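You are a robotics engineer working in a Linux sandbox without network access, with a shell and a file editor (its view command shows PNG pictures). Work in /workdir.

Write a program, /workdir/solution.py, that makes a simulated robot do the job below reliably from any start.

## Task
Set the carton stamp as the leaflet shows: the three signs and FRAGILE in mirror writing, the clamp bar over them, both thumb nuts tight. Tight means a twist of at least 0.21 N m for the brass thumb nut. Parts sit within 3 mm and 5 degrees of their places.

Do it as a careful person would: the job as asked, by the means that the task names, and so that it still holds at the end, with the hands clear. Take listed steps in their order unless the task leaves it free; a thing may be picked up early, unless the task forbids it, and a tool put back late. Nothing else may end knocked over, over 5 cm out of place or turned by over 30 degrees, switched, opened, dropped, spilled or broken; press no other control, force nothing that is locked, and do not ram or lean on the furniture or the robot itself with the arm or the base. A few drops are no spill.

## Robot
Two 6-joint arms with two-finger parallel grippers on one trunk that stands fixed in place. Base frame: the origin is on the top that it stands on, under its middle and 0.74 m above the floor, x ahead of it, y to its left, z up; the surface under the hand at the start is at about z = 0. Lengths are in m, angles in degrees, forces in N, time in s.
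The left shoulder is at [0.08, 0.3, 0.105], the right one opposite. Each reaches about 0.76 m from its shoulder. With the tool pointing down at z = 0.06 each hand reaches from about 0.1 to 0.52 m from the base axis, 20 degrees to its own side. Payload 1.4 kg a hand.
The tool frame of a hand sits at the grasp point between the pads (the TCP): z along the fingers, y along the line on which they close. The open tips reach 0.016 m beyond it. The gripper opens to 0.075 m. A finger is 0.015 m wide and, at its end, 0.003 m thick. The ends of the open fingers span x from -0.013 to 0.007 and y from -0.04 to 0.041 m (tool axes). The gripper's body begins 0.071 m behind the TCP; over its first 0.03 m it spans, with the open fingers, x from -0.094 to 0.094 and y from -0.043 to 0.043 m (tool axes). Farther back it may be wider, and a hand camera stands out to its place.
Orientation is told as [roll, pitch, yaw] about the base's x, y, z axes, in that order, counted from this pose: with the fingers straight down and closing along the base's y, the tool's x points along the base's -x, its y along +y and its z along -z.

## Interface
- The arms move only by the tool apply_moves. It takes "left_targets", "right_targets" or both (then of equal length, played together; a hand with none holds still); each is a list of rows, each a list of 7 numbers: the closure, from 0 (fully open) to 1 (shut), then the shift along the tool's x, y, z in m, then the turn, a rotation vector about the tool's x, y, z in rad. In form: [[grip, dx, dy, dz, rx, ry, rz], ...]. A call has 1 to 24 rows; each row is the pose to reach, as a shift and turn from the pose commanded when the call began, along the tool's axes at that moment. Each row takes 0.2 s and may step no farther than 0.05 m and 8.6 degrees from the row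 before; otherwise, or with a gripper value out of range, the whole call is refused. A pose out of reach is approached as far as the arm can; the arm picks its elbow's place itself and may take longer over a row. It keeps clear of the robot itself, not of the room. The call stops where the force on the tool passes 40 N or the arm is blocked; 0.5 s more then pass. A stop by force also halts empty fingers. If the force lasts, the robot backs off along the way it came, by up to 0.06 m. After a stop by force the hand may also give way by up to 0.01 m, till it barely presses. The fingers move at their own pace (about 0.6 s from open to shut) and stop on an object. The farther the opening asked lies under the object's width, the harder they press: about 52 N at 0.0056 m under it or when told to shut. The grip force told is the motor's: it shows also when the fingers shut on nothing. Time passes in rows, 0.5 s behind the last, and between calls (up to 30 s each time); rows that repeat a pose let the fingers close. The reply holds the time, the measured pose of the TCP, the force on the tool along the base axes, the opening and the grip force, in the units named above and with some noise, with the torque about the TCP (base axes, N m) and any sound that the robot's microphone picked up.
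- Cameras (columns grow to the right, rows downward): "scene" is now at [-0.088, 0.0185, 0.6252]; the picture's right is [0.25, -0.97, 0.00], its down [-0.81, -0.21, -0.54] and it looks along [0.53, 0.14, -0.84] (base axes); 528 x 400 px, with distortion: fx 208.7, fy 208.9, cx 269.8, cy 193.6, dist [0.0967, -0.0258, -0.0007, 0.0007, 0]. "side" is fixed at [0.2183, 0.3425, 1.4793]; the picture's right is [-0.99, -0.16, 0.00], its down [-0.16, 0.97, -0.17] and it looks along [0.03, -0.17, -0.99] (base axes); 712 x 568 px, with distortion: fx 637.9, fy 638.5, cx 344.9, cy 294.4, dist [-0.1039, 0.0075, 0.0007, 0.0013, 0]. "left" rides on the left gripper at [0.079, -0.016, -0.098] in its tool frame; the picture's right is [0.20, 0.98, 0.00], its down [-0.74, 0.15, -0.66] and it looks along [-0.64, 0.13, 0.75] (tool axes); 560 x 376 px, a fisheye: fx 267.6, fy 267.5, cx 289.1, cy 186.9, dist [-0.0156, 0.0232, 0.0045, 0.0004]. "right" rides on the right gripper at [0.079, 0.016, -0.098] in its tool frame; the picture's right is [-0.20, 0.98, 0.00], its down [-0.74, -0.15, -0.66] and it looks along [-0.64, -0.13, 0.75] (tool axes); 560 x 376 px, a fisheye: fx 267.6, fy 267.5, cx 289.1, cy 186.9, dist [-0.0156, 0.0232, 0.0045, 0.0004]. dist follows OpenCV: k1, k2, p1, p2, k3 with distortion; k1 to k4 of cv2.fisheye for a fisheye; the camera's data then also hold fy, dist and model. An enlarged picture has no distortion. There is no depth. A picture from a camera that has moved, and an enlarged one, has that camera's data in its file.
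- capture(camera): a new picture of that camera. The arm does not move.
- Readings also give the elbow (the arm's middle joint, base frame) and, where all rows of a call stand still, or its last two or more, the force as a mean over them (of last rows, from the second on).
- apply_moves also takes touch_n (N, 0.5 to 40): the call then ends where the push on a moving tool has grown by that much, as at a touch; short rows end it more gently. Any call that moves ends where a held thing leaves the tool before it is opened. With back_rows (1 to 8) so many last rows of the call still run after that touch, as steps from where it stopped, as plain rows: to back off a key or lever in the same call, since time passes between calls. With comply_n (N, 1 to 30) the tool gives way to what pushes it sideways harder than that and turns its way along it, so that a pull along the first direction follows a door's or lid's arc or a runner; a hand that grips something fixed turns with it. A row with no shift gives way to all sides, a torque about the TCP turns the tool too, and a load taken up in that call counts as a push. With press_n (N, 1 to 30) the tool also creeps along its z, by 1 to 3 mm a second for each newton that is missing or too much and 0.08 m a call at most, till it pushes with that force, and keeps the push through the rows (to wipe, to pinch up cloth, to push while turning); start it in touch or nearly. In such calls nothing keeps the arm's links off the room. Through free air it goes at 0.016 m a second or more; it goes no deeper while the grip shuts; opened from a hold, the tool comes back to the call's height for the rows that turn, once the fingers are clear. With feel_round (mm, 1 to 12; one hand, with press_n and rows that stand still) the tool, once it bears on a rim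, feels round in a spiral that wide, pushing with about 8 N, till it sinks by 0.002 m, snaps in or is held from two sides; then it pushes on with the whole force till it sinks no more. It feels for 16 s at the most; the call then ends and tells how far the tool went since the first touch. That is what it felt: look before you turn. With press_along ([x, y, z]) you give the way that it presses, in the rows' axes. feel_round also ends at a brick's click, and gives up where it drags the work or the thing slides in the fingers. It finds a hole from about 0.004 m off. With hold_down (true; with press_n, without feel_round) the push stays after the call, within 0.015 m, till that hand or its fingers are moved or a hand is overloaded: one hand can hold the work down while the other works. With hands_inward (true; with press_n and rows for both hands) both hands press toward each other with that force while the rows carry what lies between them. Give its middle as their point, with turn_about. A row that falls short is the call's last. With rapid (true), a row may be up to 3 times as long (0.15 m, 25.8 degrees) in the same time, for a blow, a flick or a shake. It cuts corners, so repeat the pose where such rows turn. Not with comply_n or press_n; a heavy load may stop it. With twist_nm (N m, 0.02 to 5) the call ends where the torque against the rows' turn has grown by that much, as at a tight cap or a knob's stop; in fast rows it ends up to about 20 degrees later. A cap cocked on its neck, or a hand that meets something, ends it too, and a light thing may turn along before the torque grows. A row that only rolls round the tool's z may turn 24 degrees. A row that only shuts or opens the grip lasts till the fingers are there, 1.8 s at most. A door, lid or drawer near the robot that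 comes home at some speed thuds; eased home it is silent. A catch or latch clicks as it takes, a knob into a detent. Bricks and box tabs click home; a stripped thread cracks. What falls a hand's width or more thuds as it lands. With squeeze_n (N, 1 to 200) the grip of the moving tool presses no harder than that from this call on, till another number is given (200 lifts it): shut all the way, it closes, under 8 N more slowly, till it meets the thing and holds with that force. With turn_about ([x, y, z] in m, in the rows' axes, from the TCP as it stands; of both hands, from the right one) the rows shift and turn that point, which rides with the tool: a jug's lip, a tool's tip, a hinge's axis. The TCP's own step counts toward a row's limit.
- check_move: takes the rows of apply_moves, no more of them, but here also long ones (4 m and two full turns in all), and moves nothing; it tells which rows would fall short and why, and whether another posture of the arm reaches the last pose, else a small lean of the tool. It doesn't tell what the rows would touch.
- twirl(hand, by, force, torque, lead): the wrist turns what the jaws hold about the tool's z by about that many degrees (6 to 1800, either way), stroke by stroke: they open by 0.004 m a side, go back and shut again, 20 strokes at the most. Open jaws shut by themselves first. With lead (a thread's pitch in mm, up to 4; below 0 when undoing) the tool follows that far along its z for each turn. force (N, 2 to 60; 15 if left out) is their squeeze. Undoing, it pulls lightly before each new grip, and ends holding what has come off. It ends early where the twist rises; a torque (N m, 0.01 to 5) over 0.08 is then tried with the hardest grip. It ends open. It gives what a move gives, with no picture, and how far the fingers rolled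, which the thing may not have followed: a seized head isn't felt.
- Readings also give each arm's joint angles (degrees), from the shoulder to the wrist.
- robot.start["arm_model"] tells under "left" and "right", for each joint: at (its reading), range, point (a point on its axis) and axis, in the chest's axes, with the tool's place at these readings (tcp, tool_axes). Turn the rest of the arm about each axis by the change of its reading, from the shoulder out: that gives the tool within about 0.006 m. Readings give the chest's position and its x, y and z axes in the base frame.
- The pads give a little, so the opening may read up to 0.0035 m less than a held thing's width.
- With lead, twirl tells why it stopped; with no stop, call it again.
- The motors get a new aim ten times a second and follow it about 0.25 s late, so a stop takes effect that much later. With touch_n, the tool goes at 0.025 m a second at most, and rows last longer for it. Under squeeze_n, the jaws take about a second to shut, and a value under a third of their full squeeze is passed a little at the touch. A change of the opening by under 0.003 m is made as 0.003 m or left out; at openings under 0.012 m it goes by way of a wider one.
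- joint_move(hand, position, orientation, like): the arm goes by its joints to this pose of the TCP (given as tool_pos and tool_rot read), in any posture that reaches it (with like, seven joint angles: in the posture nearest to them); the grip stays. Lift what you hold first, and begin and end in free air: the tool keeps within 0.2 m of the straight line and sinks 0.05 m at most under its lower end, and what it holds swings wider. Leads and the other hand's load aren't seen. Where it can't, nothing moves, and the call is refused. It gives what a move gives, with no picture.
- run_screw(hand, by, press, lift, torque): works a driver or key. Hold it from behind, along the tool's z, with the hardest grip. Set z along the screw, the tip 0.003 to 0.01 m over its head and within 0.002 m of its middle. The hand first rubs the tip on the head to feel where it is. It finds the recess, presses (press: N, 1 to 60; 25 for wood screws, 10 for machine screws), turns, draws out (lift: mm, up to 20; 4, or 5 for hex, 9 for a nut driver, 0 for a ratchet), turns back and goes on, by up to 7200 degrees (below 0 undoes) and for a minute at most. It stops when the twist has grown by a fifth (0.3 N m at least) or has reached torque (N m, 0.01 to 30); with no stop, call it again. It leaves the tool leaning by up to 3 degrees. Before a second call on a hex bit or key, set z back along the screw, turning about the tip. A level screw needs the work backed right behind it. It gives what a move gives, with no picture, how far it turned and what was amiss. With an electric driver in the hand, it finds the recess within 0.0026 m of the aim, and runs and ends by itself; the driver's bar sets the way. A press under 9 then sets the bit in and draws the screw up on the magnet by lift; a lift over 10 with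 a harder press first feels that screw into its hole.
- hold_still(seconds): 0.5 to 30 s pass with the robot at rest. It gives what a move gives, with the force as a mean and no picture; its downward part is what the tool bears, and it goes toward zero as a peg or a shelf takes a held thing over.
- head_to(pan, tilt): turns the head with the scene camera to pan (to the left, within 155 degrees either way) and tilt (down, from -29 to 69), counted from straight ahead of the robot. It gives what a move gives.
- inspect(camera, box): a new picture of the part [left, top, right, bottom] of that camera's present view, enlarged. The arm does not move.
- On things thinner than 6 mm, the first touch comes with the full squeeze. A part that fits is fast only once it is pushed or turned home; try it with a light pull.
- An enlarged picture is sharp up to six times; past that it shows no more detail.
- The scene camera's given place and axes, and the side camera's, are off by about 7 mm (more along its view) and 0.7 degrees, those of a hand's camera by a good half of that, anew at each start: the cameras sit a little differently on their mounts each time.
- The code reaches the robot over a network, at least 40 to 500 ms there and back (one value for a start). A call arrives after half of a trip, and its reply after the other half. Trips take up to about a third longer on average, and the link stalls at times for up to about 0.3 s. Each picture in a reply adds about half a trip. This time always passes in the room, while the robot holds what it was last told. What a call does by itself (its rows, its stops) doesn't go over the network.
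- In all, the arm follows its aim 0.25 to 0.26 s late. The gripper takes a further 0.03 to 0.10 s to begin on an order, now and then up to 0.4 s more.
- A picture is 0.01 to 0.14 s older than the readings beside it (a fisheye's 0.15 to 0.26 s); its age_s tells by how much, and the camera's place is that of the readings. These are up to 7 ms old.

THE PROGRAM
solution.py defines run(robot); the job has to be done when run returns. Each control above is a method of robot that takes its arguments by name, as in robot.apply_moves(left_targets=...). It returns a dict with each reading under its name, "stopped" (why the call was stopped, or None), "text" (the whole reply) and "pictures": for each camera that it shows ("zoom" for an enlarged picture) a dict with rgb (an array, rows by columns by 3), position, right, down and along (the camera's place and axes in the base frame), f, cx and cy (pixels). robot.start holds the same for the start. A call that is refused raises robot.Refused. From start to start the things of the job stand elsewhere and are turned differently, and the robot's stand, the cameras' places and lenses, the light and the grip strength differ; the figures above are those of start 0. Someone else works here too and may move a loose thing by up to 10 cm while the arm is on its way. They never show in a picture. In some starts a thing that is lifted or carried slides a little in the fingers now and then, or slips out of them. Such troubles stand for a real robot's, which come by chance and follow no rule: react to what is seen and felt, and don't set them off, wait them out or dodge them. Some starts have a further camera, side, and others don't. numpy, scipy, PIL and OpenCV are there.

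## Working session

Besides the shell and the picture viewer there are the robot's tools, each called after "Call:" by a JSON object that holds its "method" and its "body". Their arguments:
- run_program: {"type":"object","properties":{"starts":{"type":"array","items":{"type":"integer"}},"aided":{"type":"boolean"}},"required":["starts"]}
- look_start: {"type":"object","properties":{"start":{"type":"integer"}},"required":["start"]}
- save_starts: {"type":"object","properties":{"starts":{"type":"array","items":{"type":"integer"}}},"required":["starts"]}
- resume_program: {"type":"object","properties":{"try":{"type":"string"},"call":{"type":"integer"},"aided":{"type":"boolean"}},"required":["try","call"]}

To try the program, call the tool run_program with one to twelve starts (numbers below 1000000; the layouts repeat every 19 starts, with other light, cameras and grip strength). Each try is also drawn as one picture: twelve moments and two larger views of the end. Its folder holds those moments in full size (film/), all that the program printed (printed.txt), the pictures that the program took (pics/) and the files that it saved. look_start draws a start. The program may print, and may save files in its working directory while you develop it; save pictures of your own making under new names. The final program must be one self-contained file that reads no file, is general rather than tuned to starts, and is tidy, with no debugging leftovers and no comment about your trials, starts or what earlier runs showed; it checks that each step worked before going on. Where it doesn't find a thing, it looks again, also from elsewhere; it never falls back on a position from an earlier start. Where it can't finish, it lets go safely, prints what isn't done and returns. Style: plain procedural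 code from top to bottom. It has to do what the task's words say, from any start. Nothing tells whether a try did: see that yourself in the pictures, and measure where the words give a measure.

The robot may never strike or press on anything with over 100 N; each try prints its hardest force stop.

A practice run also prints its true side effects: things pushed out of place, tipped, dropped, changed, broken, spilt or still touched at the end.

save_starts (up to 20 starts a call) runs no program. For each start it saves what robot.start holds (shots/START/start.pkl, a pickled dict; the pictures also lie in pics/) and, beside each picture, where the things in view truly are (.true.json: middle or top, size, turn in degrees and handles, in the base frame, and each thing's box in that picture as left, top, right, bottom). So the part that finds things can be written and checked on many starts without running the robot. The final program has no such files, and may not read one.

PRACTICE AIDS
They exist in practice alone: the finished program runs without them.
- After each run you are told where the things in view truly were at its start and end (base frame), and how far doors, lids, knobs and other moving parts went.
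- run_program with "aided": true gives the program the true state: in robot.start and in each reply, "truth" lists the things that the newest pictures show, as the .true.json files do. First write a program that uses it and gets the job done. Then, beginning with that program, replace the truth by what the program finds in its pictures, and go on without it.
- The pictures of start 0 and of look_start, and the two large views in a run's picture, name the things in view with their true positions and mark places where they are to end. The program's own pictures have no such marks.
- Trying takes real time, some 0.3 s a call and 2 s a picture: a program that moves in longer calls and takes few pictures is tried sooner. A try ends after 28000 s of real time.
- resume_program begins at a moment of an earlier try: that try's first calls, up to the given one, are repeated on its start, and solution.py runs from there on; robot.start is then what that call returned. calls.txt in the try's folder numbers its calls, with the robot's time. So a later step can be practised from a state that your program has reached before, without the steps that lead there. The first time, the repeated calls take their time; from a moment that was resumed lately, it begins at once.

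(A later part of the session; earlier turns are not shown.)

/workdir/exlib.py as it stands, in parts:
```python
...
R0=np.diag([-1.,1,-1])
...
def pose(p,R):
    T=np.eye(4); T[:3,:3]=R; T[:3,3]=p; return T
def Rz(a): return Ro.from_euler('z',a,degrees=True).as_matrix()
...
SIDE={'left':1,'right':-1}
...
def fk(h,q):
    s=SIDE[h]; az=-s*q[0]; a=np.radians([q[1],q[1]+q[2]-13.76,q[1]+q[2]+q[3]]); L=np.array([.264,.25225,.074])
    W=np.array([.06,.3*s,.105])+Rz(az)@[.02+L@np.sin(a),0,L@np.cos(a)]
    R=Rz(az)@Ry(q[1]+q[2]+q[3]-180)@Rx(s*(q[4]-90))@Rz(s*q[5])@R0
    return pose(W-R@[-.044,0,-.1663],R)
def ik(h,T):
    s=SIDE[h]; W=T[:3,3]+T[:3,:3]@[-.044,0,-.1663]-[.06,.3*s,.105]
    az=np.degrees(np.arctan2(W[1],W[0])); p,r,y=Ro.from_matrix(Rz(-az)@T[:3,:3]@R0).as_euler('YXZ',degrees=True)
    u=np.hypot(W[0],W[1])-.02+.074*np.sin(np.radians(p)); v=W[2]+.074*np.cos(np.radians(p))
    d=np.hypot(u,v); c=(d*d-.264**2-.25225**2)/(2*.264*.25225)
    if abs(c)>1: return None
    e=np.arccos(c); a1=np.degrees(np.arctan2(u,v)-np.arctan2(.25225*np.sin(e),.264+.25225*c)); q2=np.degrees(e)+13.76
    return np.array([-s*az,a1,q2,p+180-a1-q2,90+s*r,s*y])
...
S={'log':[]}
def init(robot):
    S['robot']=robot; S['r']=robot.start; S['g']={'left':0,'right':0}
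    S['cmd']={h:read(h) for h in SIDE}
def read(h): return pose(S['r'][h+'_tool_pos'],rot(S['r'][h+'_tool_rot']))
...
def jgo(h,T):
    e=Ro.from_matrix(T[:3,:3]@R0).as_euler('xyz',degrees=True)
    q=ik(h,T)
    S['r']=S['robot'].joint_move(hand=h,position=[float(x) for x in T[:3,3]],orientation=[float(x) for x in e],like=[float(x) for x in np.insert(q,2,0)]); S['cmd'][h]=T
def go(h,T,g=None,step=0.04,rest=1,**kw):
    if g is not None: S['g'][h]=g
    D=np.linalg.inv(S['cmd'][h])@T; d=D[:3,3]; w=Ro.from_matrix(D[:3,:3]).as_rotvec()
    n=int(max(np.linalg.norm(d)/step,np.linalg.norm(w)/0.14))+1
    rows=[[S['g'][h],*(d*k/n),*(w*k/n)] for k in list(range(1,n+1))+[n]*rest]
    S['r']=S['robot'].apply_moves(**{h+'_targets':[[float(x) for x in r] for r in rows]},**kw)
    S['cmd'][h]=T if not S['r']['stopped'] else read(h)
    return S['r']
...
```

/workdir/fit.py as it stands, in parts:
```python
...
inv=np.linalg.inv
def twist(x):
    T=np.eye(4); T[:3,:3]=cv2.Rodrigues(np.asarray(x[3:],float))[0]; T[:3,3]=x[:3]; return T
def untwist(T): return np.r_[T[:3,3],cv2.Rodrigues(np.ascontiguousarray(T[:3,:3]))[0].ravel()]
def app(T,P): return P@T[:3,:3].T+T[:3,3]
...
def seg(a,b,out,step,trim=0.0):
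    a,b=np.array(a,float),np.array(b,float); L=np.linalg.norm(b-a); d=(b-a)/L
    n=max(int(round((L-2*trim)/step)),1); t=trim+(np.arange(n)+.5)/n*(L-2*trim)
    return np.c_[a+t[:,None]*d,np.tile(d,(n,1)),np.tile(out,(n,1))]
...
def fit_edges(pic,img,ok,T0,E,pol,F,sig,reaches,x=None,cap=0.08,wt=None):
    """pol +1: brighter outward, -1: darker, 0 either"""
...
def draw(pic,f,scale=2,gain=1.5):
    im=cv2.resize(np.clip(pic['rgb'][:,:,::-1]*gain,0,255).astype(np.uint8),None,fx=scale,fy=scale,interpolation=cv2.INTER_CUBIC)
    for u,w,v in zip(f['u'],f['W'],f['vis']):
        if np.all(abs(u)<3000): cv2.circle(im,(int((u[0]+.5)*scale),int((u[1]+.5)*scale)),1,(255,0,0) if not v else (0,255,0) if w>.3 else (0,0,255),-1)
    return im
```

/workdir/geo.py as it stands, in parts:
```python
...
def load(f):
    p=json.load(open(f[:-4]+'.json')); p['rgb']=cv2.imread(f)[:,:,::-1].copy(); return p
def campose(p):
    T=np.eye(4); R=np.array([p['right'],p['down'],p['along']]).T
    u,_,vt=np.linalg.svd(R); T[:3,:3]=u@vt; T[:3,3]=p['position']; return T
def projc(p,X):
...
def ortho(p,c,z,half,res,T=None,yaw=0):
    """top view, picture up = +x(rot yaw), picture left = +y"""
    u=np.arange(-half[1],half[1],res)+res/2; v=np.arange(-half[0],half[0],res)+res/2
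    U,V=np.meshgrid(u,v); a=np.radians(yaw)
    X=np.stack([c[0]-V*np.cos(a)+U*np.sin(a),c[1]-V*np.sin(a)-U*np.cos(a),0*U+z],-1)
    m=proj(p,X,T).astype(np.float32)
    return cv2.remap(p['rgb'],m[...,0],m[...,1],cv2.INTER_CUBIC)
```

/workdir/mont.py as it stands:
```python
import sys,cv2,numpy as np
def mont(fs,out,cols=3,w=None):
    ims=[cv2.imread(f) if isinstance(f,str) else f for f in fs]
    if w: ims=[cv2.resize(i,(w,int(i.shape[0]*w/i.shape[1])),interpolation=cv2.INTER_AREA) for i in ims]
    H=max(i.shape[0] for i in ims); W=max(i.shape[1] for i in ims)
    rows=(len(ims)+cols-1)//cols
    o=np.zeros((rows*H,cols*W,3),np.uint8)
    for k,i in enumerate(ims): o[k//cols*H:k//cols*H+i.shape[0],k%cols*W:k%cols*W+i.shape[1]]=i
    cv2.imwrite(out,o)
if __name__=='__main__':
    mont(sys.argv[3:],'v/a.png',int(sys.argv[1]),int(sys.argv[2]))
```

View /workdir/v/a.png

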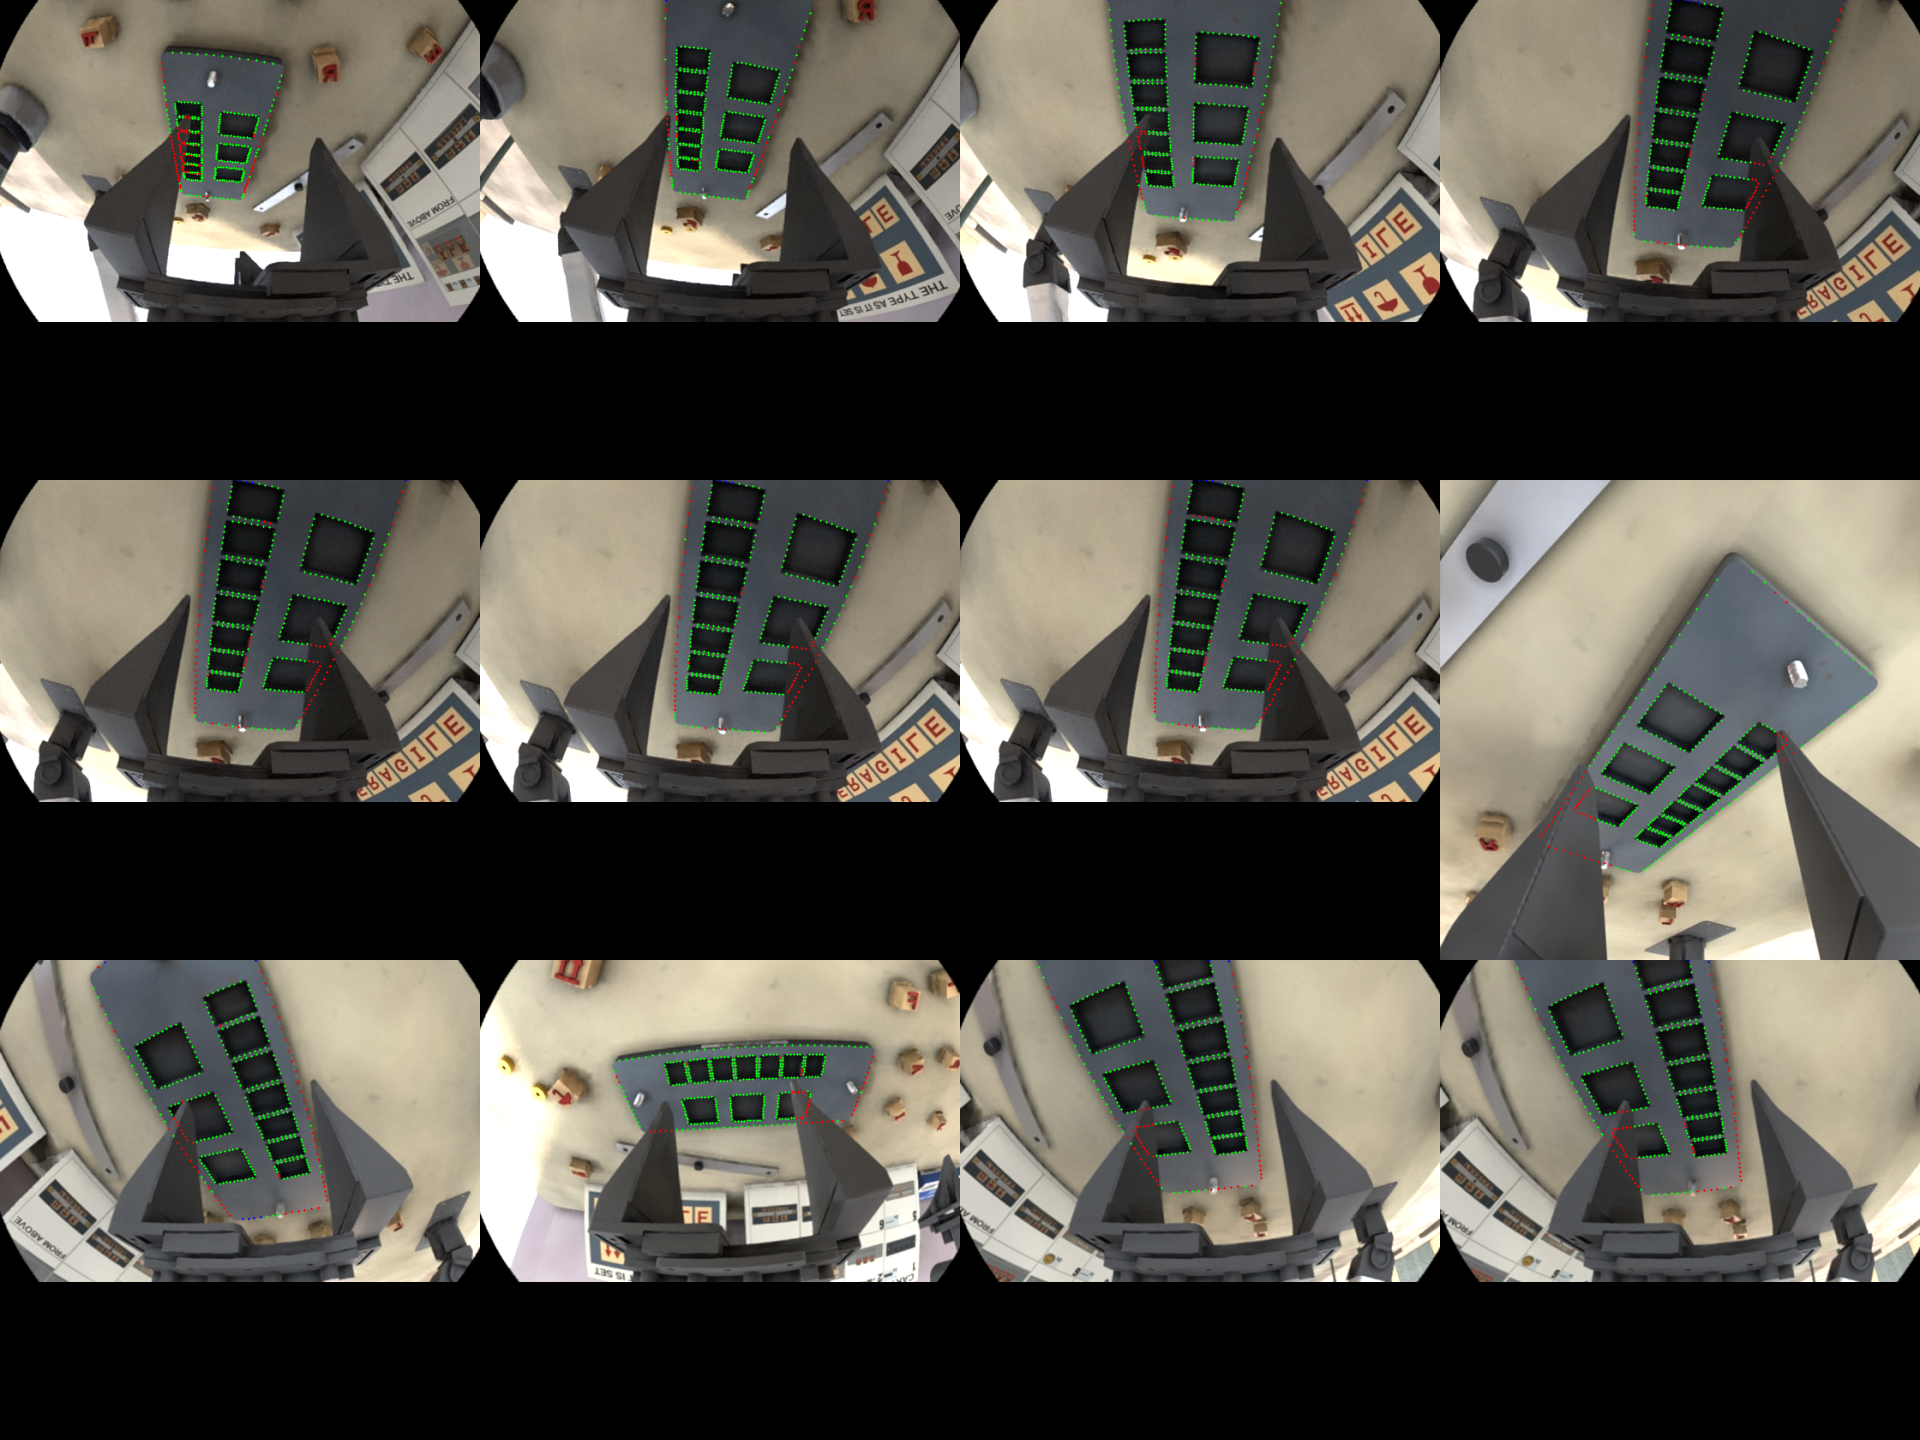

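```bash
cd /workdir
cat > km.py <<'E'
import pickle,numpy as np
from fit import *
from exlib import *
from scipy.optimize import least_squares
np.set_printoptions(precision=2,suppress=True,linewidth=200)
for run in('runs/006_start3','runs/006_start9'):
  O=pickle.load(open(run+'/fits.pkl','rb'))
  for h in SIDE:
    D=[o for o in O if o['h']==h and o['tag']=='pose' and o['score']>.5]
    Q=np.array([ik(h,o['tcp']) for o in D]); dq=Q-np.array([ik(h,o['cmd']) for o in D])
    print(run,h,len(D),'q-cmd max',dq.max(0),'min',dq.min(0),'abs med',np.median(abs(dq),0))
    mv=np.sign(np.vstack([Q[:1]*0,np.diff(Q,axis=0)]))
    for name,use in [('off+cam',[0,1]),('+sag',[0,1,2]),('+play',[0,1,2,3]),('+gain',[0,1,2,3,4]),('+base',[0,1,2,3,5]),('all',[0,1,2,3,4,5])]:
        sg=np.array([[2]*6,[4,4,4,.5,.5,.5],[1]*6,[.3]*6,[1]*6,[5,5,5,1,1,1]],float)
        for k in range(6):
            if k not in use: sg[k]=1e-6
        def res(z,full=False):
            x=z.reshape(6,6)*sg; r=[]
            for o,q,m in zip(D,Q,mv):
                T=fk(h,q); a=np.radians([q[1],q[1]+q[2]-13.76,q[1]+q[2]+q[3]]); s=np.sin(a)
                g=np.array([0,s[0]+.6*s[1],s[1],s[2],np.radians(q[4]-90),0])
                Tt=twist(x[5]*[.001,.001,.001,.01745,.01745,.01745])@fk(h,q+x[0]+x[2]*g+x[3]*m+x[4]*np.radians(q-Q.mean(0)))
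                Cm=inv(o['tcp'])@o['C']; Cm=Cm@twist(x[1]*[.001,.001,.001,.01745,.01745,.01745])
                Tm=o['Ct']@inv(Cm)
                r.append(np.r_[(Tm-Tt)[:3,3]*1000,np.degrees(untwist(Tm@inv(Tt))[3:])])
            r=np.array(r)
            if full: return r,x
            return np.r_[(r/[.5,.5,.5,.15,.15,.15]).ravel(),z]
        z=least_squares(res,np.zeros(36),loss='soft_l1').x; r,x=res(z,True)
        print('  ',name,1.48*np.median(abs(r),0), x[0] if name!='all' else '\n'+str(x))
E
python3 km.py
```

```text
runs/006_start3 left 19 q-cmd max [0.32 1.38 1.57 0.79 0.28 0.67] min [-0.35 -1.39 -0.96 -1.03 -0.58 -0.65] abs med [0.27 0.75 0.54 0.4  0.25 0.48]
   off+cam [0.85 1.02 1.79 0.11 0.2  0.23] [-0.81  2.22 -1.91  3.19  1.83 -2.53]
   +sag [0.72 1.43 0.93 0.25 0.15 0.22] [-0.83  3.47 -1.84  3.49  1.86 -2.55]
   +play [0.43 1.34 0.81 0.34 0.14 0.04] [-0.8   3.45 -1.75  3.35  1.86 -2.57]
   +gain [0.44 0.91 0.81 0.3  0.13 0.12] [-0.78  2.69 -1.36  2.69  1.82 -2.56]
   +base [0.32 0.23 0.29 0.08 0.07 0.07] [-0.68  0.22  0.26  3.34  1.33 -1.33]
   all [0.34 0.22 0.28 0.07 0.08 0.06] 
[[-0.67  0.36  0.44  3.03  1.33 -1.33]
 [-3.43  1.34  4.42 -0.18  0.01  0.24]
 [ 0.    0.1  -0.1   1.12 -0.16 -0.  ]
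 [-0.15 -0.04 -0.02 -0.03 -0.04 -0.05]
 [-0.03  0.11  0.02  0.33 -0.13 -0.04]
 [10.05  0.47 -4.49  0.03 -0.66 -1.12]]
runs/006_start3 right 20 q-cmd max [0.47 0.92 1.46 0.49 0.55 0.85] min [-0.55 -1.13 -0.5  -0.94 -0.74 -0.85] abs med [0.3  0.66 0.53 0.42 0.51 0.52]
   off+cam [0.67 0.63 1.22 0.16 0.13 0.22] [ 0.71 -0.5   1.2  -1.4   0.8   1.28]
   +sag [0.74 0.45 0.52 0.16 0.1  0.22] [ 0.71 -1.39  1.06 -1.31  0.83  1.28]
   +play [0.49 0.49 0.42 0.17 0.09 0.08] [ 0.74 -1.19  1.4  -1.65  0.84  1.3 ]
   +gain [0.62 0.33 0.44 0.15 0.08 0.07] [ 0.75 -0.73  1.37 -1.6   0.84  1.29]
   +base [0.32 0.41 0.33 0.1  0.07 0.06] [ 0.29  0.64  0.1  -1.03  0.2   0.67]
   all [0.37 0.35 0.27 0.12 0.06 0.06] 
[[ 0.29  0.48  0.05 -0.88  0.18  0.69]
 [-0.47 -0.34 -0.47 -0.66  0.02  0.1 ]
 [-0.    0.29 -0.11  0.98  0.02 -0.  ]
 [-0.17 -0.02 -0.03 -0.02 -0.07 -0.03]
 [ 0.22  0.16  0.35  0.34  0.02 -0.02]
 [-1.21 -0.46 -6.23 -0.14 -0.86 -0.22]]
runs/006_start9 left 20 q-cmd max [0.52 1.09 1.87 0.9  0.56 0.95] min [-0.56 -1.49 -1.02 -1.04 -0.71 -0.86] abs med [0.26 0.87 0.59 0.49 0.44 0.43]
   off+cam [2.34 1.37 1.18 0.17 0.1  0.27] [ 0.51  1.13 -1.12  1.12  1.75 -2.97]
   +sag [1.88 0.8  0.81 0.17 0.25 0.26] [ 0.52  1.58 -0.95  1.32  1.78 -2.95]
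   +play [0.96 0.44 0.79 0.18 0.17 0.08] [ 0.54  1.58 -0.6   0.84  1.74 -2.91]
   +gain [0.51 0.46 0.72 0.19 0.21 0.12] [ 0.57  1.09 -0.26  0.36  1.72 -2.91]
   +base [0.23 0.26 0.31 0.06 0.1  0.05] [-0.41  0.33 -0.22  1.45  1.17 -3.21]
   all [0.2  0.25 0.32 0.07 0.09 0.03] 
[[-0.42  0.32 -0.15  1.35  1.18 -3.21]
 [-0.59  3.5   2.29  0.01  0.    0.16]
 [-0.    0.33  0.05  1.03 -0.28 -0.  ]
 [-0.18 -0.06 -0.01 -0.06 -0.04 -0.07]
 [-0.   -0.03 -0.06  0.06 -0.26 -0.03]
 [ 2.82 -4.   -7.09 -0.02 -1.01 -0.64]]
runs/006_start9 right 20 q-cmd max [0.39 1.13 2.65 0.72 0.69 0.72] min [-0.34 -1.76 -0.92 -1.61 -0.78 -0.78] abs med [0.24 0.6  0.59 0.29 0.44 0.43]
   off+cam [0.78 0.61 1.53 0.21 0.15 0.16] [-0.07 -0.9   2.53 -1.94  0.07  4.2 ]
   +sag [0.95 0.4  0.83 0.2  0.09 0.16] [-0.06 -2.    1.96 -1.79  0.1   4.21]
   +play [0.76 0.41 0.87 0.17 0.15 0.06] [-0.05 -1.93  2.54 -2.38  0.12  4.23]
   +gain [0.81 0.53 0.88 0.17 0.13 0.09] [-0.06 -1.08  2.27 -2.19  0.11  4.22]
   +base [0.29 0.2  0.19 0.08 0.09 0.05] [-0.28  1.    0.57 -1.11 -0.94  4.18]
   all [0.25 0.21 0.17 0.07 0.08 0.07] 
[[ -0.3    0.92   0.64  -1.13  -0.94   4.17]
 [  3.23   1.1  -10.99  -0.38   0.35   0.35]
 [  0.     0.19   0.17   0.69  -0.31   0.  ]
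 [ -0.15  -0.     0.02   0.01  -0.09  -0.04]
 [  0.1   -0.04  -0.15  -0.1   -0.32   0.01]
 [  1.47  -3.61  -2.37   0.26  -1.58   0.08]]
```

```bash
cd /workdir
cat >> exlib.py <<'E'
def qrows(h,qs,g=None,**kw):
    if g is not None: S['g'][h]=g
    rows=[]; Ci=np.linalg.inv(S['cmd'][h])
    for q in qs:
        T=fk(h,q); D=Ci@T; rows.append([float(x) for x in [S['g'][h],*D[:3,3],*Ro.from_matrix(D[:3,:3]).as_rotvec()]])
    S['r']=S['robot'].apply_moves(**{h+'_targets':rows},**kw); S['cmd'][h]=T
    return S['r']
def up(T,d):
    T=T.copy(); T[2,3]+=d; return T
E
cat > solution.py <<'E'
import sys; sys.path.insert(0,'/workdir')
from exlib import *
np.set_printoptions(precision=2,suppress=True,linewidth=200)
DEAD=np.array([.5,1.3,1.3,.9,.7,.85])
def run(robot):
    init(robot); h='left'; rng=np.random.default_rng(0)
    jgo(h,pose([0.3,0.1,0.1],Rz(-90)@R0))
    lag={1:DEAD*.7,-1:-DEAD*.7}
    for prof in ([.55,.25,.08,0],[.8,.6,.42,.27,.15,.07,.02,0]):
      for n in range(5):
        T=pose([0.294+(n==4)*.06,0.05+rng.uniform(-.08,.08),0.05],Rz(-90)@R0); q=ik(h,T); du=ik(h,up(T,.025))-q
        s=np.where(abs(du)>.15,-np.sign(du),1)
        go(h,up(T,.04))
        for it in range(3):
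            qc=q+np.where(s>0,lag[1],lag[-1]); q0=ik(h,S['cmd'][h])
            extra=-s*np.maximum(2.2*DEAD-abs(du)*.0,0)
            qs=[(q0+qc+du)/2,qc+du,qc+du+extra,qc+du+extra,qc+du+extra*.3,qc+du]+[qc+du*f for f in prof]
            qrows(h,qs); Tr=read(h); l=qc-ik(h,Tr)
            lag[1]=np.where(s>0,l,lag[1]); lag[-1]=np.where(s<0,l,lag[-1])
            print(n,it,'err',(Tr-T)[:3,3]*1000,'lag',l, du if it==0 else '')
        robot.hold_still(seconds=1); S['r']=robot.hold_still(seconds=1); print('   after 2s',(read(h)-T)[:3,3]*1000)
        qd=ik(h,up(T,-.008))-q
        qrows(h,[qc+qd*f for f in(.3,.6,.85,1)]); print('   down 8',(read(h)-T)[:3,3]*1000)
E
```

```text
(no output)
```

Call:
{"method": "run_program", "body": {"starts": [9]}}

```text
start 9: the program ran to its end; ended at 156 s after 71 calls; force stops 0; side effects: none; picture: runs/007_start9/film.png
truly, at the start (base frame, m): letter f type block middle [0.385, 0.241, 0.014], turned 152.0 degrees; letter r type block middle [0.173, 0.459, 0.014], turned 153.0 degrees; letter a type block middle [0.139, 0.233, 0.014], turned -92.0 degrees; letter g type block middle [0.314, 0.27, 0.014], turned -158.0 degrees; letter i type block middle [0.495, 0.43, 0.014], turned -159.0 degrees; letter l type block middle [0.435, 0.301, 0.014], turned -61.0 degrees; letter e type block middle [0.215, 0.38, 0.014], turned -38.0 degrees; arrows type block middle [0.207, -0.268, 0.014], turned -63.0 degrees; umbrella type block middle [0.197, -0.119, 0.014], turned 125.0 degrees; glass type block middle [0.316, -0.247, 0.014], turned -15.0 degrees; clamp bar middle [0.489, 0.0, 0.009], turned 81.0 degrees; brass thumb nut middle [0.362, -0.144, 0.006], turned 17.0 degrees; brass thumb nut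 middle [0.22, -0.028, 0.006], turned -114.0 degrees; letter k type block middle [0.407, 0.41, 0.014], turned -90.0 degrees; letter p type block middle [0.275, 0.344, 0.014], turned 0.0 degrees; type setting chart middle [0.624, -0.193, 0.107], turned -90.0 degrees
truly, at the end (base frame, m): letter f type block middle [0.385, 0.241, 0.014], turned 152.0 degrees; letter r type block middle [0.173, 0.459, 0.014], turned 153.0 degrees; letter a type block middle [0.139, 0.233, 0.014], turned -92.0 degrees; letter g type block middle [0.314, 0.27, 0.014], turned -158.0 degrees; letter i type block middle [0.495, 0.43, 0.014], turned -159.0 degrees; letter l type block middle [0.435, 0.301, 0.014], turned -61.0 degrees; letter e type block middle [0.215, 0.38, 0.014], turned -38.0 degrees; arrows type block middle [0.207, -0.268, 0.014], turned -63.0 degrees; umbrella type block middle [0.197, -0.119, 0.014], turned 125.0 degrees; glass type block middle [0.316, -0.247, 0.014], turned -15.0 degrees; clamp bar middle [0.489, 0.0, 0.009], turned 81.0 degrees; brass thumb nut middle [0.362, -0.144, 0.006], turned 17.0 degrees; brass thumb nut middle [0.22, -0.028, 0.006], turned -114.0 degrees; iron type chase middle [0.327, 0.05, 0.015], turned -90.0 degrees; letter p type block middle [0.275, 0.344, 0.014], turned 0.0 degrees; type setting chart middle [0.624, -0.193, 0.107], turned -90.0 degrees
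4  -0.77 -8.7 ]
2 0 err [ 0.1   0.64 -0.7 ] lag [ 0.32  0.64  0.5  -0.63  0.24  0.36] [ 0.   -0.25 -5.28  5.52  0.    0.  ]
2 1 err [-0.5  -1.16  0.  ] lag [ 0.15  0.77  0.31 -0.31  0.18  0.29] 
2 2 err [-0.1  -0.26  0.8 ] lag [ 0.21  0.84  0.42 -0.42  0.46  0.55] 
   after 2s [-0.3  -0.16  0.6 ]
   down 8 [ 0.   -0.96 -7.6 ]
3 0 err [0.6  0.66 0.7 ] lag [ 0.24  0.81  0.6  -0.63  0.18  0.28] [ 0.   -0.18 -5.38  5.56  0.    0.  ]
3 1 err [-0.4   0.26 -2.4 ] lag [ 0.25  0.78  0.09 -0.2   0.35  0.6 ] 
3 2 err [-0.1  -0.34  0.3 ] lag [ 0.23  0.72  0.27 -0.32  0.35  0.47] 
   after 2s [-0.2  -0.24  0.  ]
   down 8 [ 0.   -0.04 -7.1 ]
4 0 err [ 1.1  -1.22  1.3 ] lag [ 0.19  0.27  1.21 -0.95  0.34  0.34] [ 0.   -0.91 -4.43  5.34  0.    0.  ]
4 1 err [-0.6   1.68 -0.5 ] lag [ 0.31  0.77  0.38 -0.4   0.29  0.36] 
4 2 err [-0.3  -0.02 -0.6 ] lag [ 0.37  0.71  0.34 -0.4   0.49  0.42] 
   after 2s [-0.5   0.08 -0.8 ]
   down 8 [-0.1  -0.92 -8.5 ]
0 0 err [ 0.2  -0.44 -0.3 ] lag [ 0.35  0.46  0.57 -0.52  0.49  0.29] [ 0.   -1.27 -4.26  5.52  0.    0.  ]
0 1 err [ 0.1  -0.64  0.3 ] lag [ 0.18  0.53  0.55 -0.43  0.35  0.43] 
0 2 err [ 0.4  -0.04  0.5 ] lag [ 0.24  0.34  0.89 -0.72  0.35  0.29] 
   after 2s [0.2  0.06 0.3 ]
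   down 8 [ 0.2  -0.14 -7.5 ]
1 0 err [-0.9   0.74 -0.7 ] lag [ 0.22  0.79  0.14 -0.13  0.32  0.06] [ 0.   -1.06 -4.32  5.38  0.    0.  ]
1 1 err [ 0.1  -0.46 -0.8 ] lag [ 0.05  0.39  0.44 -0.34  0.07  0.09] 
1 2 err [ 0.9  -0.06  1.9 ] lag [ 0.31  0.45  0.85 -0.71  0.41  0.35] 
   after 2s [0.7  0.04 1.7 ]
   down 8 [ 0.    0.34 -7.7 ]
2 0 err [-0.9   0.48 -2.3 ] lag [ 0.12  0.25  0.51 -0.47  0.14  0.16] [ 0.   -1.15 -4.28  5.43  0.    0.  ]
2 1 err [0.4  0.28 1.6 ] lag [ 0.28  0.55  0.53 -0.57  0.35  0.52] 
2 2 err [-0.9   0.28 -1.7 ] lag [ 0.23  0.46  0.23 -0.32  0.36  0.18] 
   after 2s [-1.1   0.38 -1.9 ]
   down 8 [-0.5  -0.32 -8.1 ]
3 0 err [ 0.6  -1.08  1.  ] lag [ 0.2   0.48  0.48 -0.37  0.41  0.35] [ 0.   -1.   -4.36  5.36  0.    0.  ]
3 1 err [-0.1   0.52  0.6 ] lag [ 0.22  0.52  0.54 -0.55  0.34  0.27] 
3 2 err [ 0.7  -0.38  0.5 ] lag [ 0.19  0.51  0.67 -0.54  0.19  0.33] 
   after 2s [ 0.5  -0.28  0.3 ]
   down 8 [ 0.3  -0.18 -7.9 ]
4 0 err [-0.8  -0.11 -0.2 ] lag [ 0.12  0.71  0.36 -0.37  0.27  0.47] [ 0.   -1.01 -4.36  5.36  0.    0.  ]
4 1 err [1.   0.09 1.4 ] lag [ 0.27  0.7   0.72 -0.58  0.29  0.21] 
4 2 err [-0.8  -0.01 -1.  ] lag [ 0.23  0.81  0.35 -0.34  0.43  0.47] 
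   after 2s [-1.   -0.01 -1.2 ]
   down 8 [ -1.2   -0.31 -10.3 ]
```

```bash
cd /workdir && head -32 runs/007_start9/printed.txt
```

```text
0 0 err [-0.9   1.09 -2.5 ] lag [ 0.31  0.79  0.44 -0.33  0.37  0.45] [ 0.   -1.08 -4.31  5.39  0.    0.  ]
0 1 err [-0.7  -0.21 -0.4 ] lag [ 0.19  0.62  0.54 -0.48  0.32  0.23] 
0 2 err [1.1  0.29 1.3 ] lag [ 0.36  0.79  0.64 -0.54  0.37  0.51] 
   after 2s [0.9  0.39 1.1 ]
   down 8 [ 0.2   0.49 -8.1 ]
1 0 err [-1.    0.33 -0.4 ] lag [ 0.26  0.75  0.57 -0.65  0.34  0.41] [ 0.   -0.69 -4.66  5.35  0.    0.  ]
1 1 err [-0.4   0.03 -0.4 ] lag [ 0.14  1.05  0.05 -0.16  0.15  0.29] 
1 2 err [0.5  0.13 0.  ] lag [ 0.3   0.97  0.18 -0.25  0.37  0.45] 
   after 2s [ 0.7  -0.17 -1.2 ]
   down 8 [ 0.4  -0.77 -8.7 ]
2 0 err [ 0.1   0.64 -0.7 ] lag [ 0.32  0.64  0.5  -0.63  0.24  0.36] [ 0.   -0.25 -5.28  5.52  0.    0.  ]
2 1 err [-0.5  -1.16  0.  ] lag [ 0.15  0.77  0.31 -0.31  0.18  0.29] 
2 2 err [-0.1  -0.26  0.8 ] lag [ 0.21  0.84  0.42 -0.42  0.46  0.55] 
   after 2s [-0.3  -0.16  0.6 ]
   down 8 [ 0.   -0.96 -7.6 ]
3 0 err [0.6  0.66 0.7 ] lag [ 0.24  0.81  0.6  -0.63  0.18  0.28] [ 0.   -0.18 -5.38  5.56  0.    0.  ]
3 1 err [-0.4   0.26 -2.4 ] lag [ 0.25  0.78  0.09 -0.2   0.35  0.6 ] 
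3 2 err [-0.1  -0.34  0.3 ] lag [ 0.23  0.72  0.27 -0.32  0.35  0.47] 
   after 2s [-0.2  -0.24  0.  ]
   down 8 [ 0.   -0.04 -7.1 ]
4 0 err [ 1.1  -1.22  1.3 ] lag [ 0.19  0.27  1.21 -0.95  0.34  0.34] [ 0.   -0.91 -4.43  5.34  0.    0.  ]
4 1 err [-0.6   1.68 -0.5 ] lag [ 0.31  0.77  0.38 -0.4   0.29  0.36] 
4 2 err [-0.3  -0.02 -0.6 ] lag [ 0.37  0.71  0.34 -0.4   0.49  0.42] 
   after 2s [-0.5   0.08 -0.8 ]
   down 8 [-0.1  -0.92 -8.5 ]
0 0 err [ 0.2  -0.44 -0.3 ] lag [ 0.35  0.46  0.57 -0.52  0.49  0.29] [ 0.   -1.27 -4.26  5.52  0.    0.  ]
0 1 err [ 0.1  -0.64  0.3 ] lag [ 0.18  0.53  0.55 -0.43  0.35  0.43] 
0 2 err [ 0.4  -0.04  0.5 ] lag [ 0.24  0.34  0.89 -0.72  0.35  0.29] 
   after 2s [0.2  0.06 0.3 ]
   down 8 [ 0.2  -0.14 -7.5 ]
1 0 err [-0.9   0.74 -0.7 ] lag [ 0.22  0.79  0.14 -0.13  0.32  0.06] [ 0.   -1.06 -4.32  5.38  0.    0.  ]
1 1 err [ 0.1  -0.46 -0.8 ] lag [ 0.05  0.39  0.44 -0.34  0.07  0.09] 
```

```bash
cd /workdir
cat > blk1.py <<'E'
from fit import *
from exlib import pose,rot,Rz
from geo import *
import pickle
from mont import mont
def box_edges(hx,hy,z0,z1,r,eye,step,creases):
    """edges of a box with rounded edges, seen from eye"""
    c=np.array([0,0,(z0+z1)/2]); H=np.array([hx,hy,(z1-z0)/2])-r; out=[]
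    for a in range(3):
        b,d=[k for k in range(3) if k!=a]
        for sb in(-1,1):
            for sd in(-1,1):
                nb,nd,t=np.eye(3)[b]*sb,np.eye(3)[d]*sd,np.eye(3)[a]; m=c+nb*H[b]+nd*H[d]; v=eye-m
                fb,fd=v@nb>0,v@nd>0
                if fb!=fd:
                    o=np.cross(t,v); o/=np.linalg.norm(o); o*=np.sign(o@(nb+nd)); kind=0
                elif fb and creases: o=(nb+nd)/2**.5; kind=1
                else: continue
                e=seg(m+o*r-t*H[a],m+o*r+t*H[a],o if kind==0 else nb-nd,step,0.001)
                out.append(np.c_[e,np.full(len(e),kind)])
    return np.vstack(out)
def hidden(P,eye,lo,hi):
    d=eye-P; d=np.where(abs(d)<1e-9,1e-9,d); a=(np.array(lo)-P)/d; b=(np.array(hi)-P)/d
    t0=np.minimum(a,b).max(1); t1=np.maximum(a,b).min(1); return (t1>np.maximum(t0,0))
def body(g,eye,step=0.0015):
    hx,hy,tx,ty,hs,ht,r,rt=g
    F=box_edges(hx,hy,0,hs,r,eye,step,False); U=box_edges(tx,ty,hs-0.002,ht,rt,eye,step,True)
    F=F[~hidden(F[:,:3],eye,[-tx-3e-4,-ty-3e-4,hs-.001],[tx+3e-4,ty+3e-4,ht+.001])]; U=U[U[:,2]>hs+.001]
    return np.vstack([F,U])
GL=[.015,.011,.011,.011,.010,.026,.001,.0003]; GS=[.022,.020,.018,.020,.010,.026,.001,.0003]
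if __name__=='__main__':
    L=pickle.load(open('runs/005_start15/log.pkl','rb')); ims=[]; res=[]
    for i,l in enumerate(L):
        t=l['tag'][0]
        if l['tag'][2]!='zoom' or 'block' not in t['name']: continue
        p=l['p']; g=GL if 'letter' in t['name'] else GS
        B=pose([*t['centre'][:2],0],Rz(t['yaw']+90)); T=inv(campose(p))@B
        rgb=cv2.GaussianBlur(p['rgb'].astype(np.float32),(0,0),1.2); ok=np.ones(rgb.shape[:2],np.float32)
        wood=((rgb[...,0]-rgb[...,2])/(rgb[...,0]+10)>0.36).astype(np.uint8)
        img=np.clip(rgb[...,0]*1.0-rgb[...,2]*1.0,0,255)*2
        E=body(g,inv(T)[:3,3]); 
        red=(rgb[...,1]<0.45*rgb[...,0]).astype(np.uint8); n,lab,st,cen=cv2.connectedComponentsWithStats(cv2.dilate(red,np.ones((9,9))))
        u=projc(p,app(T,np.array([[0,0,.027]])))[0]; k=1+np.argmin(np.linalg.norm(cen[1:]-u,axis=1)+1e3*(st[1:,4]<500)); s=cen[k]-u
        T=twist([0,0,0,-s[1]/p['f'],s[0]/p['f'],0])@T
        ok=1-cv2.dilate(red,np.ones((7,7))).astype(np.float32)
        for rs in([20,14,9],[6,4,3]):
            E=body(g,inv(T)[:3,3]); f=fit_edges(p,img,ok,T,E,-1+E[:,9],T,[.005]*3+[.05]*3,rs,cap=0.03); T=f['T']
        res.append((i,t['name'],T)); im=draw(p,f,2,1.4); c=np.int32(projc(p,app(T,np.array([[0,0,.014]])))[0]*2); ims.append(im[c[1]-240:c[1]+240,c[0]-240:c[0]+240])
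    pickle.dump(res,open('v/blk1.pkl','wb')); mont([ims[k] for k in(0,1,2,3,8,9,13,14,15,16,17,19)],'v/a.png',4,400)
E
python3 blk1.py
```

```text
(no output)
```

View /workdir/v/a.png

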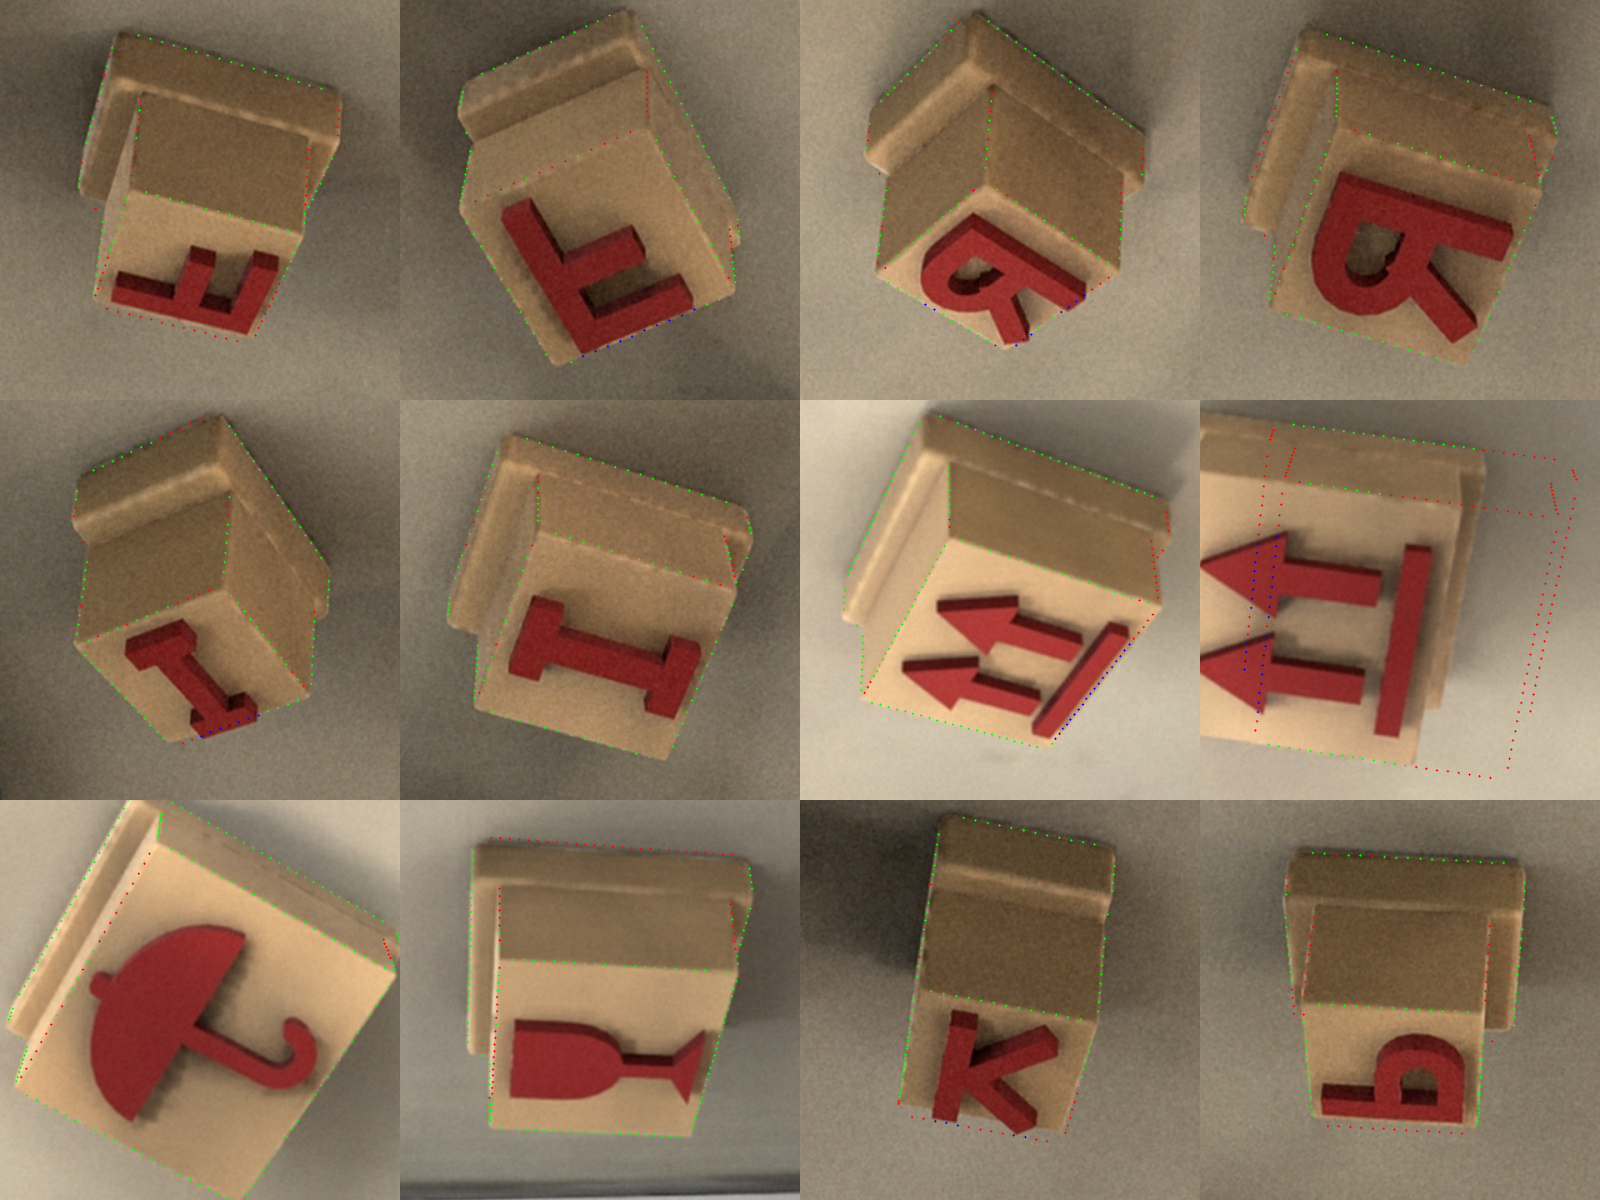

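```bash
cd /workdir && cat > blk2.py <<'E'
from blk1 import *
L=pickle.load(open('runs/005_start15/log.pkl','rb')); res=pickle.load(open('v/blk1.pkl','rb')); D=[]
for i,name,T in res:
    p=L[i]['p']; rgb=cv2.GaussianBlur(p['rgb'].astype(np.float32),(0,0),1.2)
    red=(rgb[...,1]<0.45*rgb[...,0]).astype(np.uint8); ok=1-cv2.dilate(red,np.ones((5,5))).astype(np.float32)
    if i==29: T=T@twist([.0115,0,0,0,0,0])
    D.append(dict(p=p,img=np.clip(rgb[...,0]-rgb[...,2]*.9,0,255)*2,ok=ok,T=T,name=name,i=i))
def ev(g,ds,rs=[5,4],keep=False):
    tot=0
    for d in ds:
        E=body(g,inv(d['T'])[:3,3],.001); f=fit_edges(d['p'],d['img'],d['ok'],d['T'],E,-1+E[:,9],d['T'],[.005]*3+[.05]*3,rs,cap=0.03); tot+=f['score']
        if keep: d['T']=f['T']
    return tot/len(ds)
for g,ds in((GL,[d for d in D if 'letter' in d['name']]),(GS,[d for d in D if 'letter' not in d['name']])):
    g=list(g); ev(g,ds,[20,12,8,5],True)
    for rnd in range(3):
        for k,st in((3,.0002),(2,.0002),(5,.0003),(4,.0005),(6,.0003)):
            c=[(ev(g[:k]+[g[k]+s*st]+g[k+1:],ds),s) for s in(-2,-1,0,1,2)]; g[k]+=max(c)[1]*st; ev(g,ds,keep=True)
        print(np.round(np.array(g)*1000,2),max(c)[0])
pickle.dump(D,open('v/blk2.pkl','wb'))
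E
time python3 blk2.py; cat > blk3.py <<'E'
from blk1 import *
D=pickle.load(open('v/blk2.pkl','rb')); ims=[]
for d in D:
    if d['i'] in(3,7,11,15,19,23,25,45,49,29,31,33):
        h=.012 if 'letter' in d['name'] else .02
        o=ortho(d['p'],(0,0),.028,(h,h),h/240,inv(d['T'])); o=np.clip(o[:,:,::-1]*1.6,0,255).astype(np.uint8)
        s=.24/h; st=2 if h<.015 else 4
        for k in range(-int(h*1000),int(h*1000)+1,st):
            for j in range(-int(h*1000),int(h*1000)+1,st): cv2.circle(o,(int(240-k*s),int(240-j*s)),1,(255,255,255) if k and j else (0,255,0),-1)
        ims.append(o)
mont(ims,'v/a.png',4)
E
python3 blk3.py
```

```text
[15.  11.  11.  11.   9.  25.4  1.   0.3] 0.6966663595930488
[15.  11.  11.  11.   9.  24.8  1.3  0.3] 0.7111673464448076
[15.  11.  11.  11.   9.  24.8  1.3  0.3] 0.7108079268132784
[22.  20.  18.  20.  10.  25.4  1.6  0.3] 0.7683434260459283
[22.  20.  18.  20.  10.  25.1  1.6  0.3] 0.779698716995282
[22.  20.  18.  20.  10.  25.1  1.6  0.3] 0.7794516328963048
real	0m10.287s
user	0m10.192s
sys	0m0.161s
```

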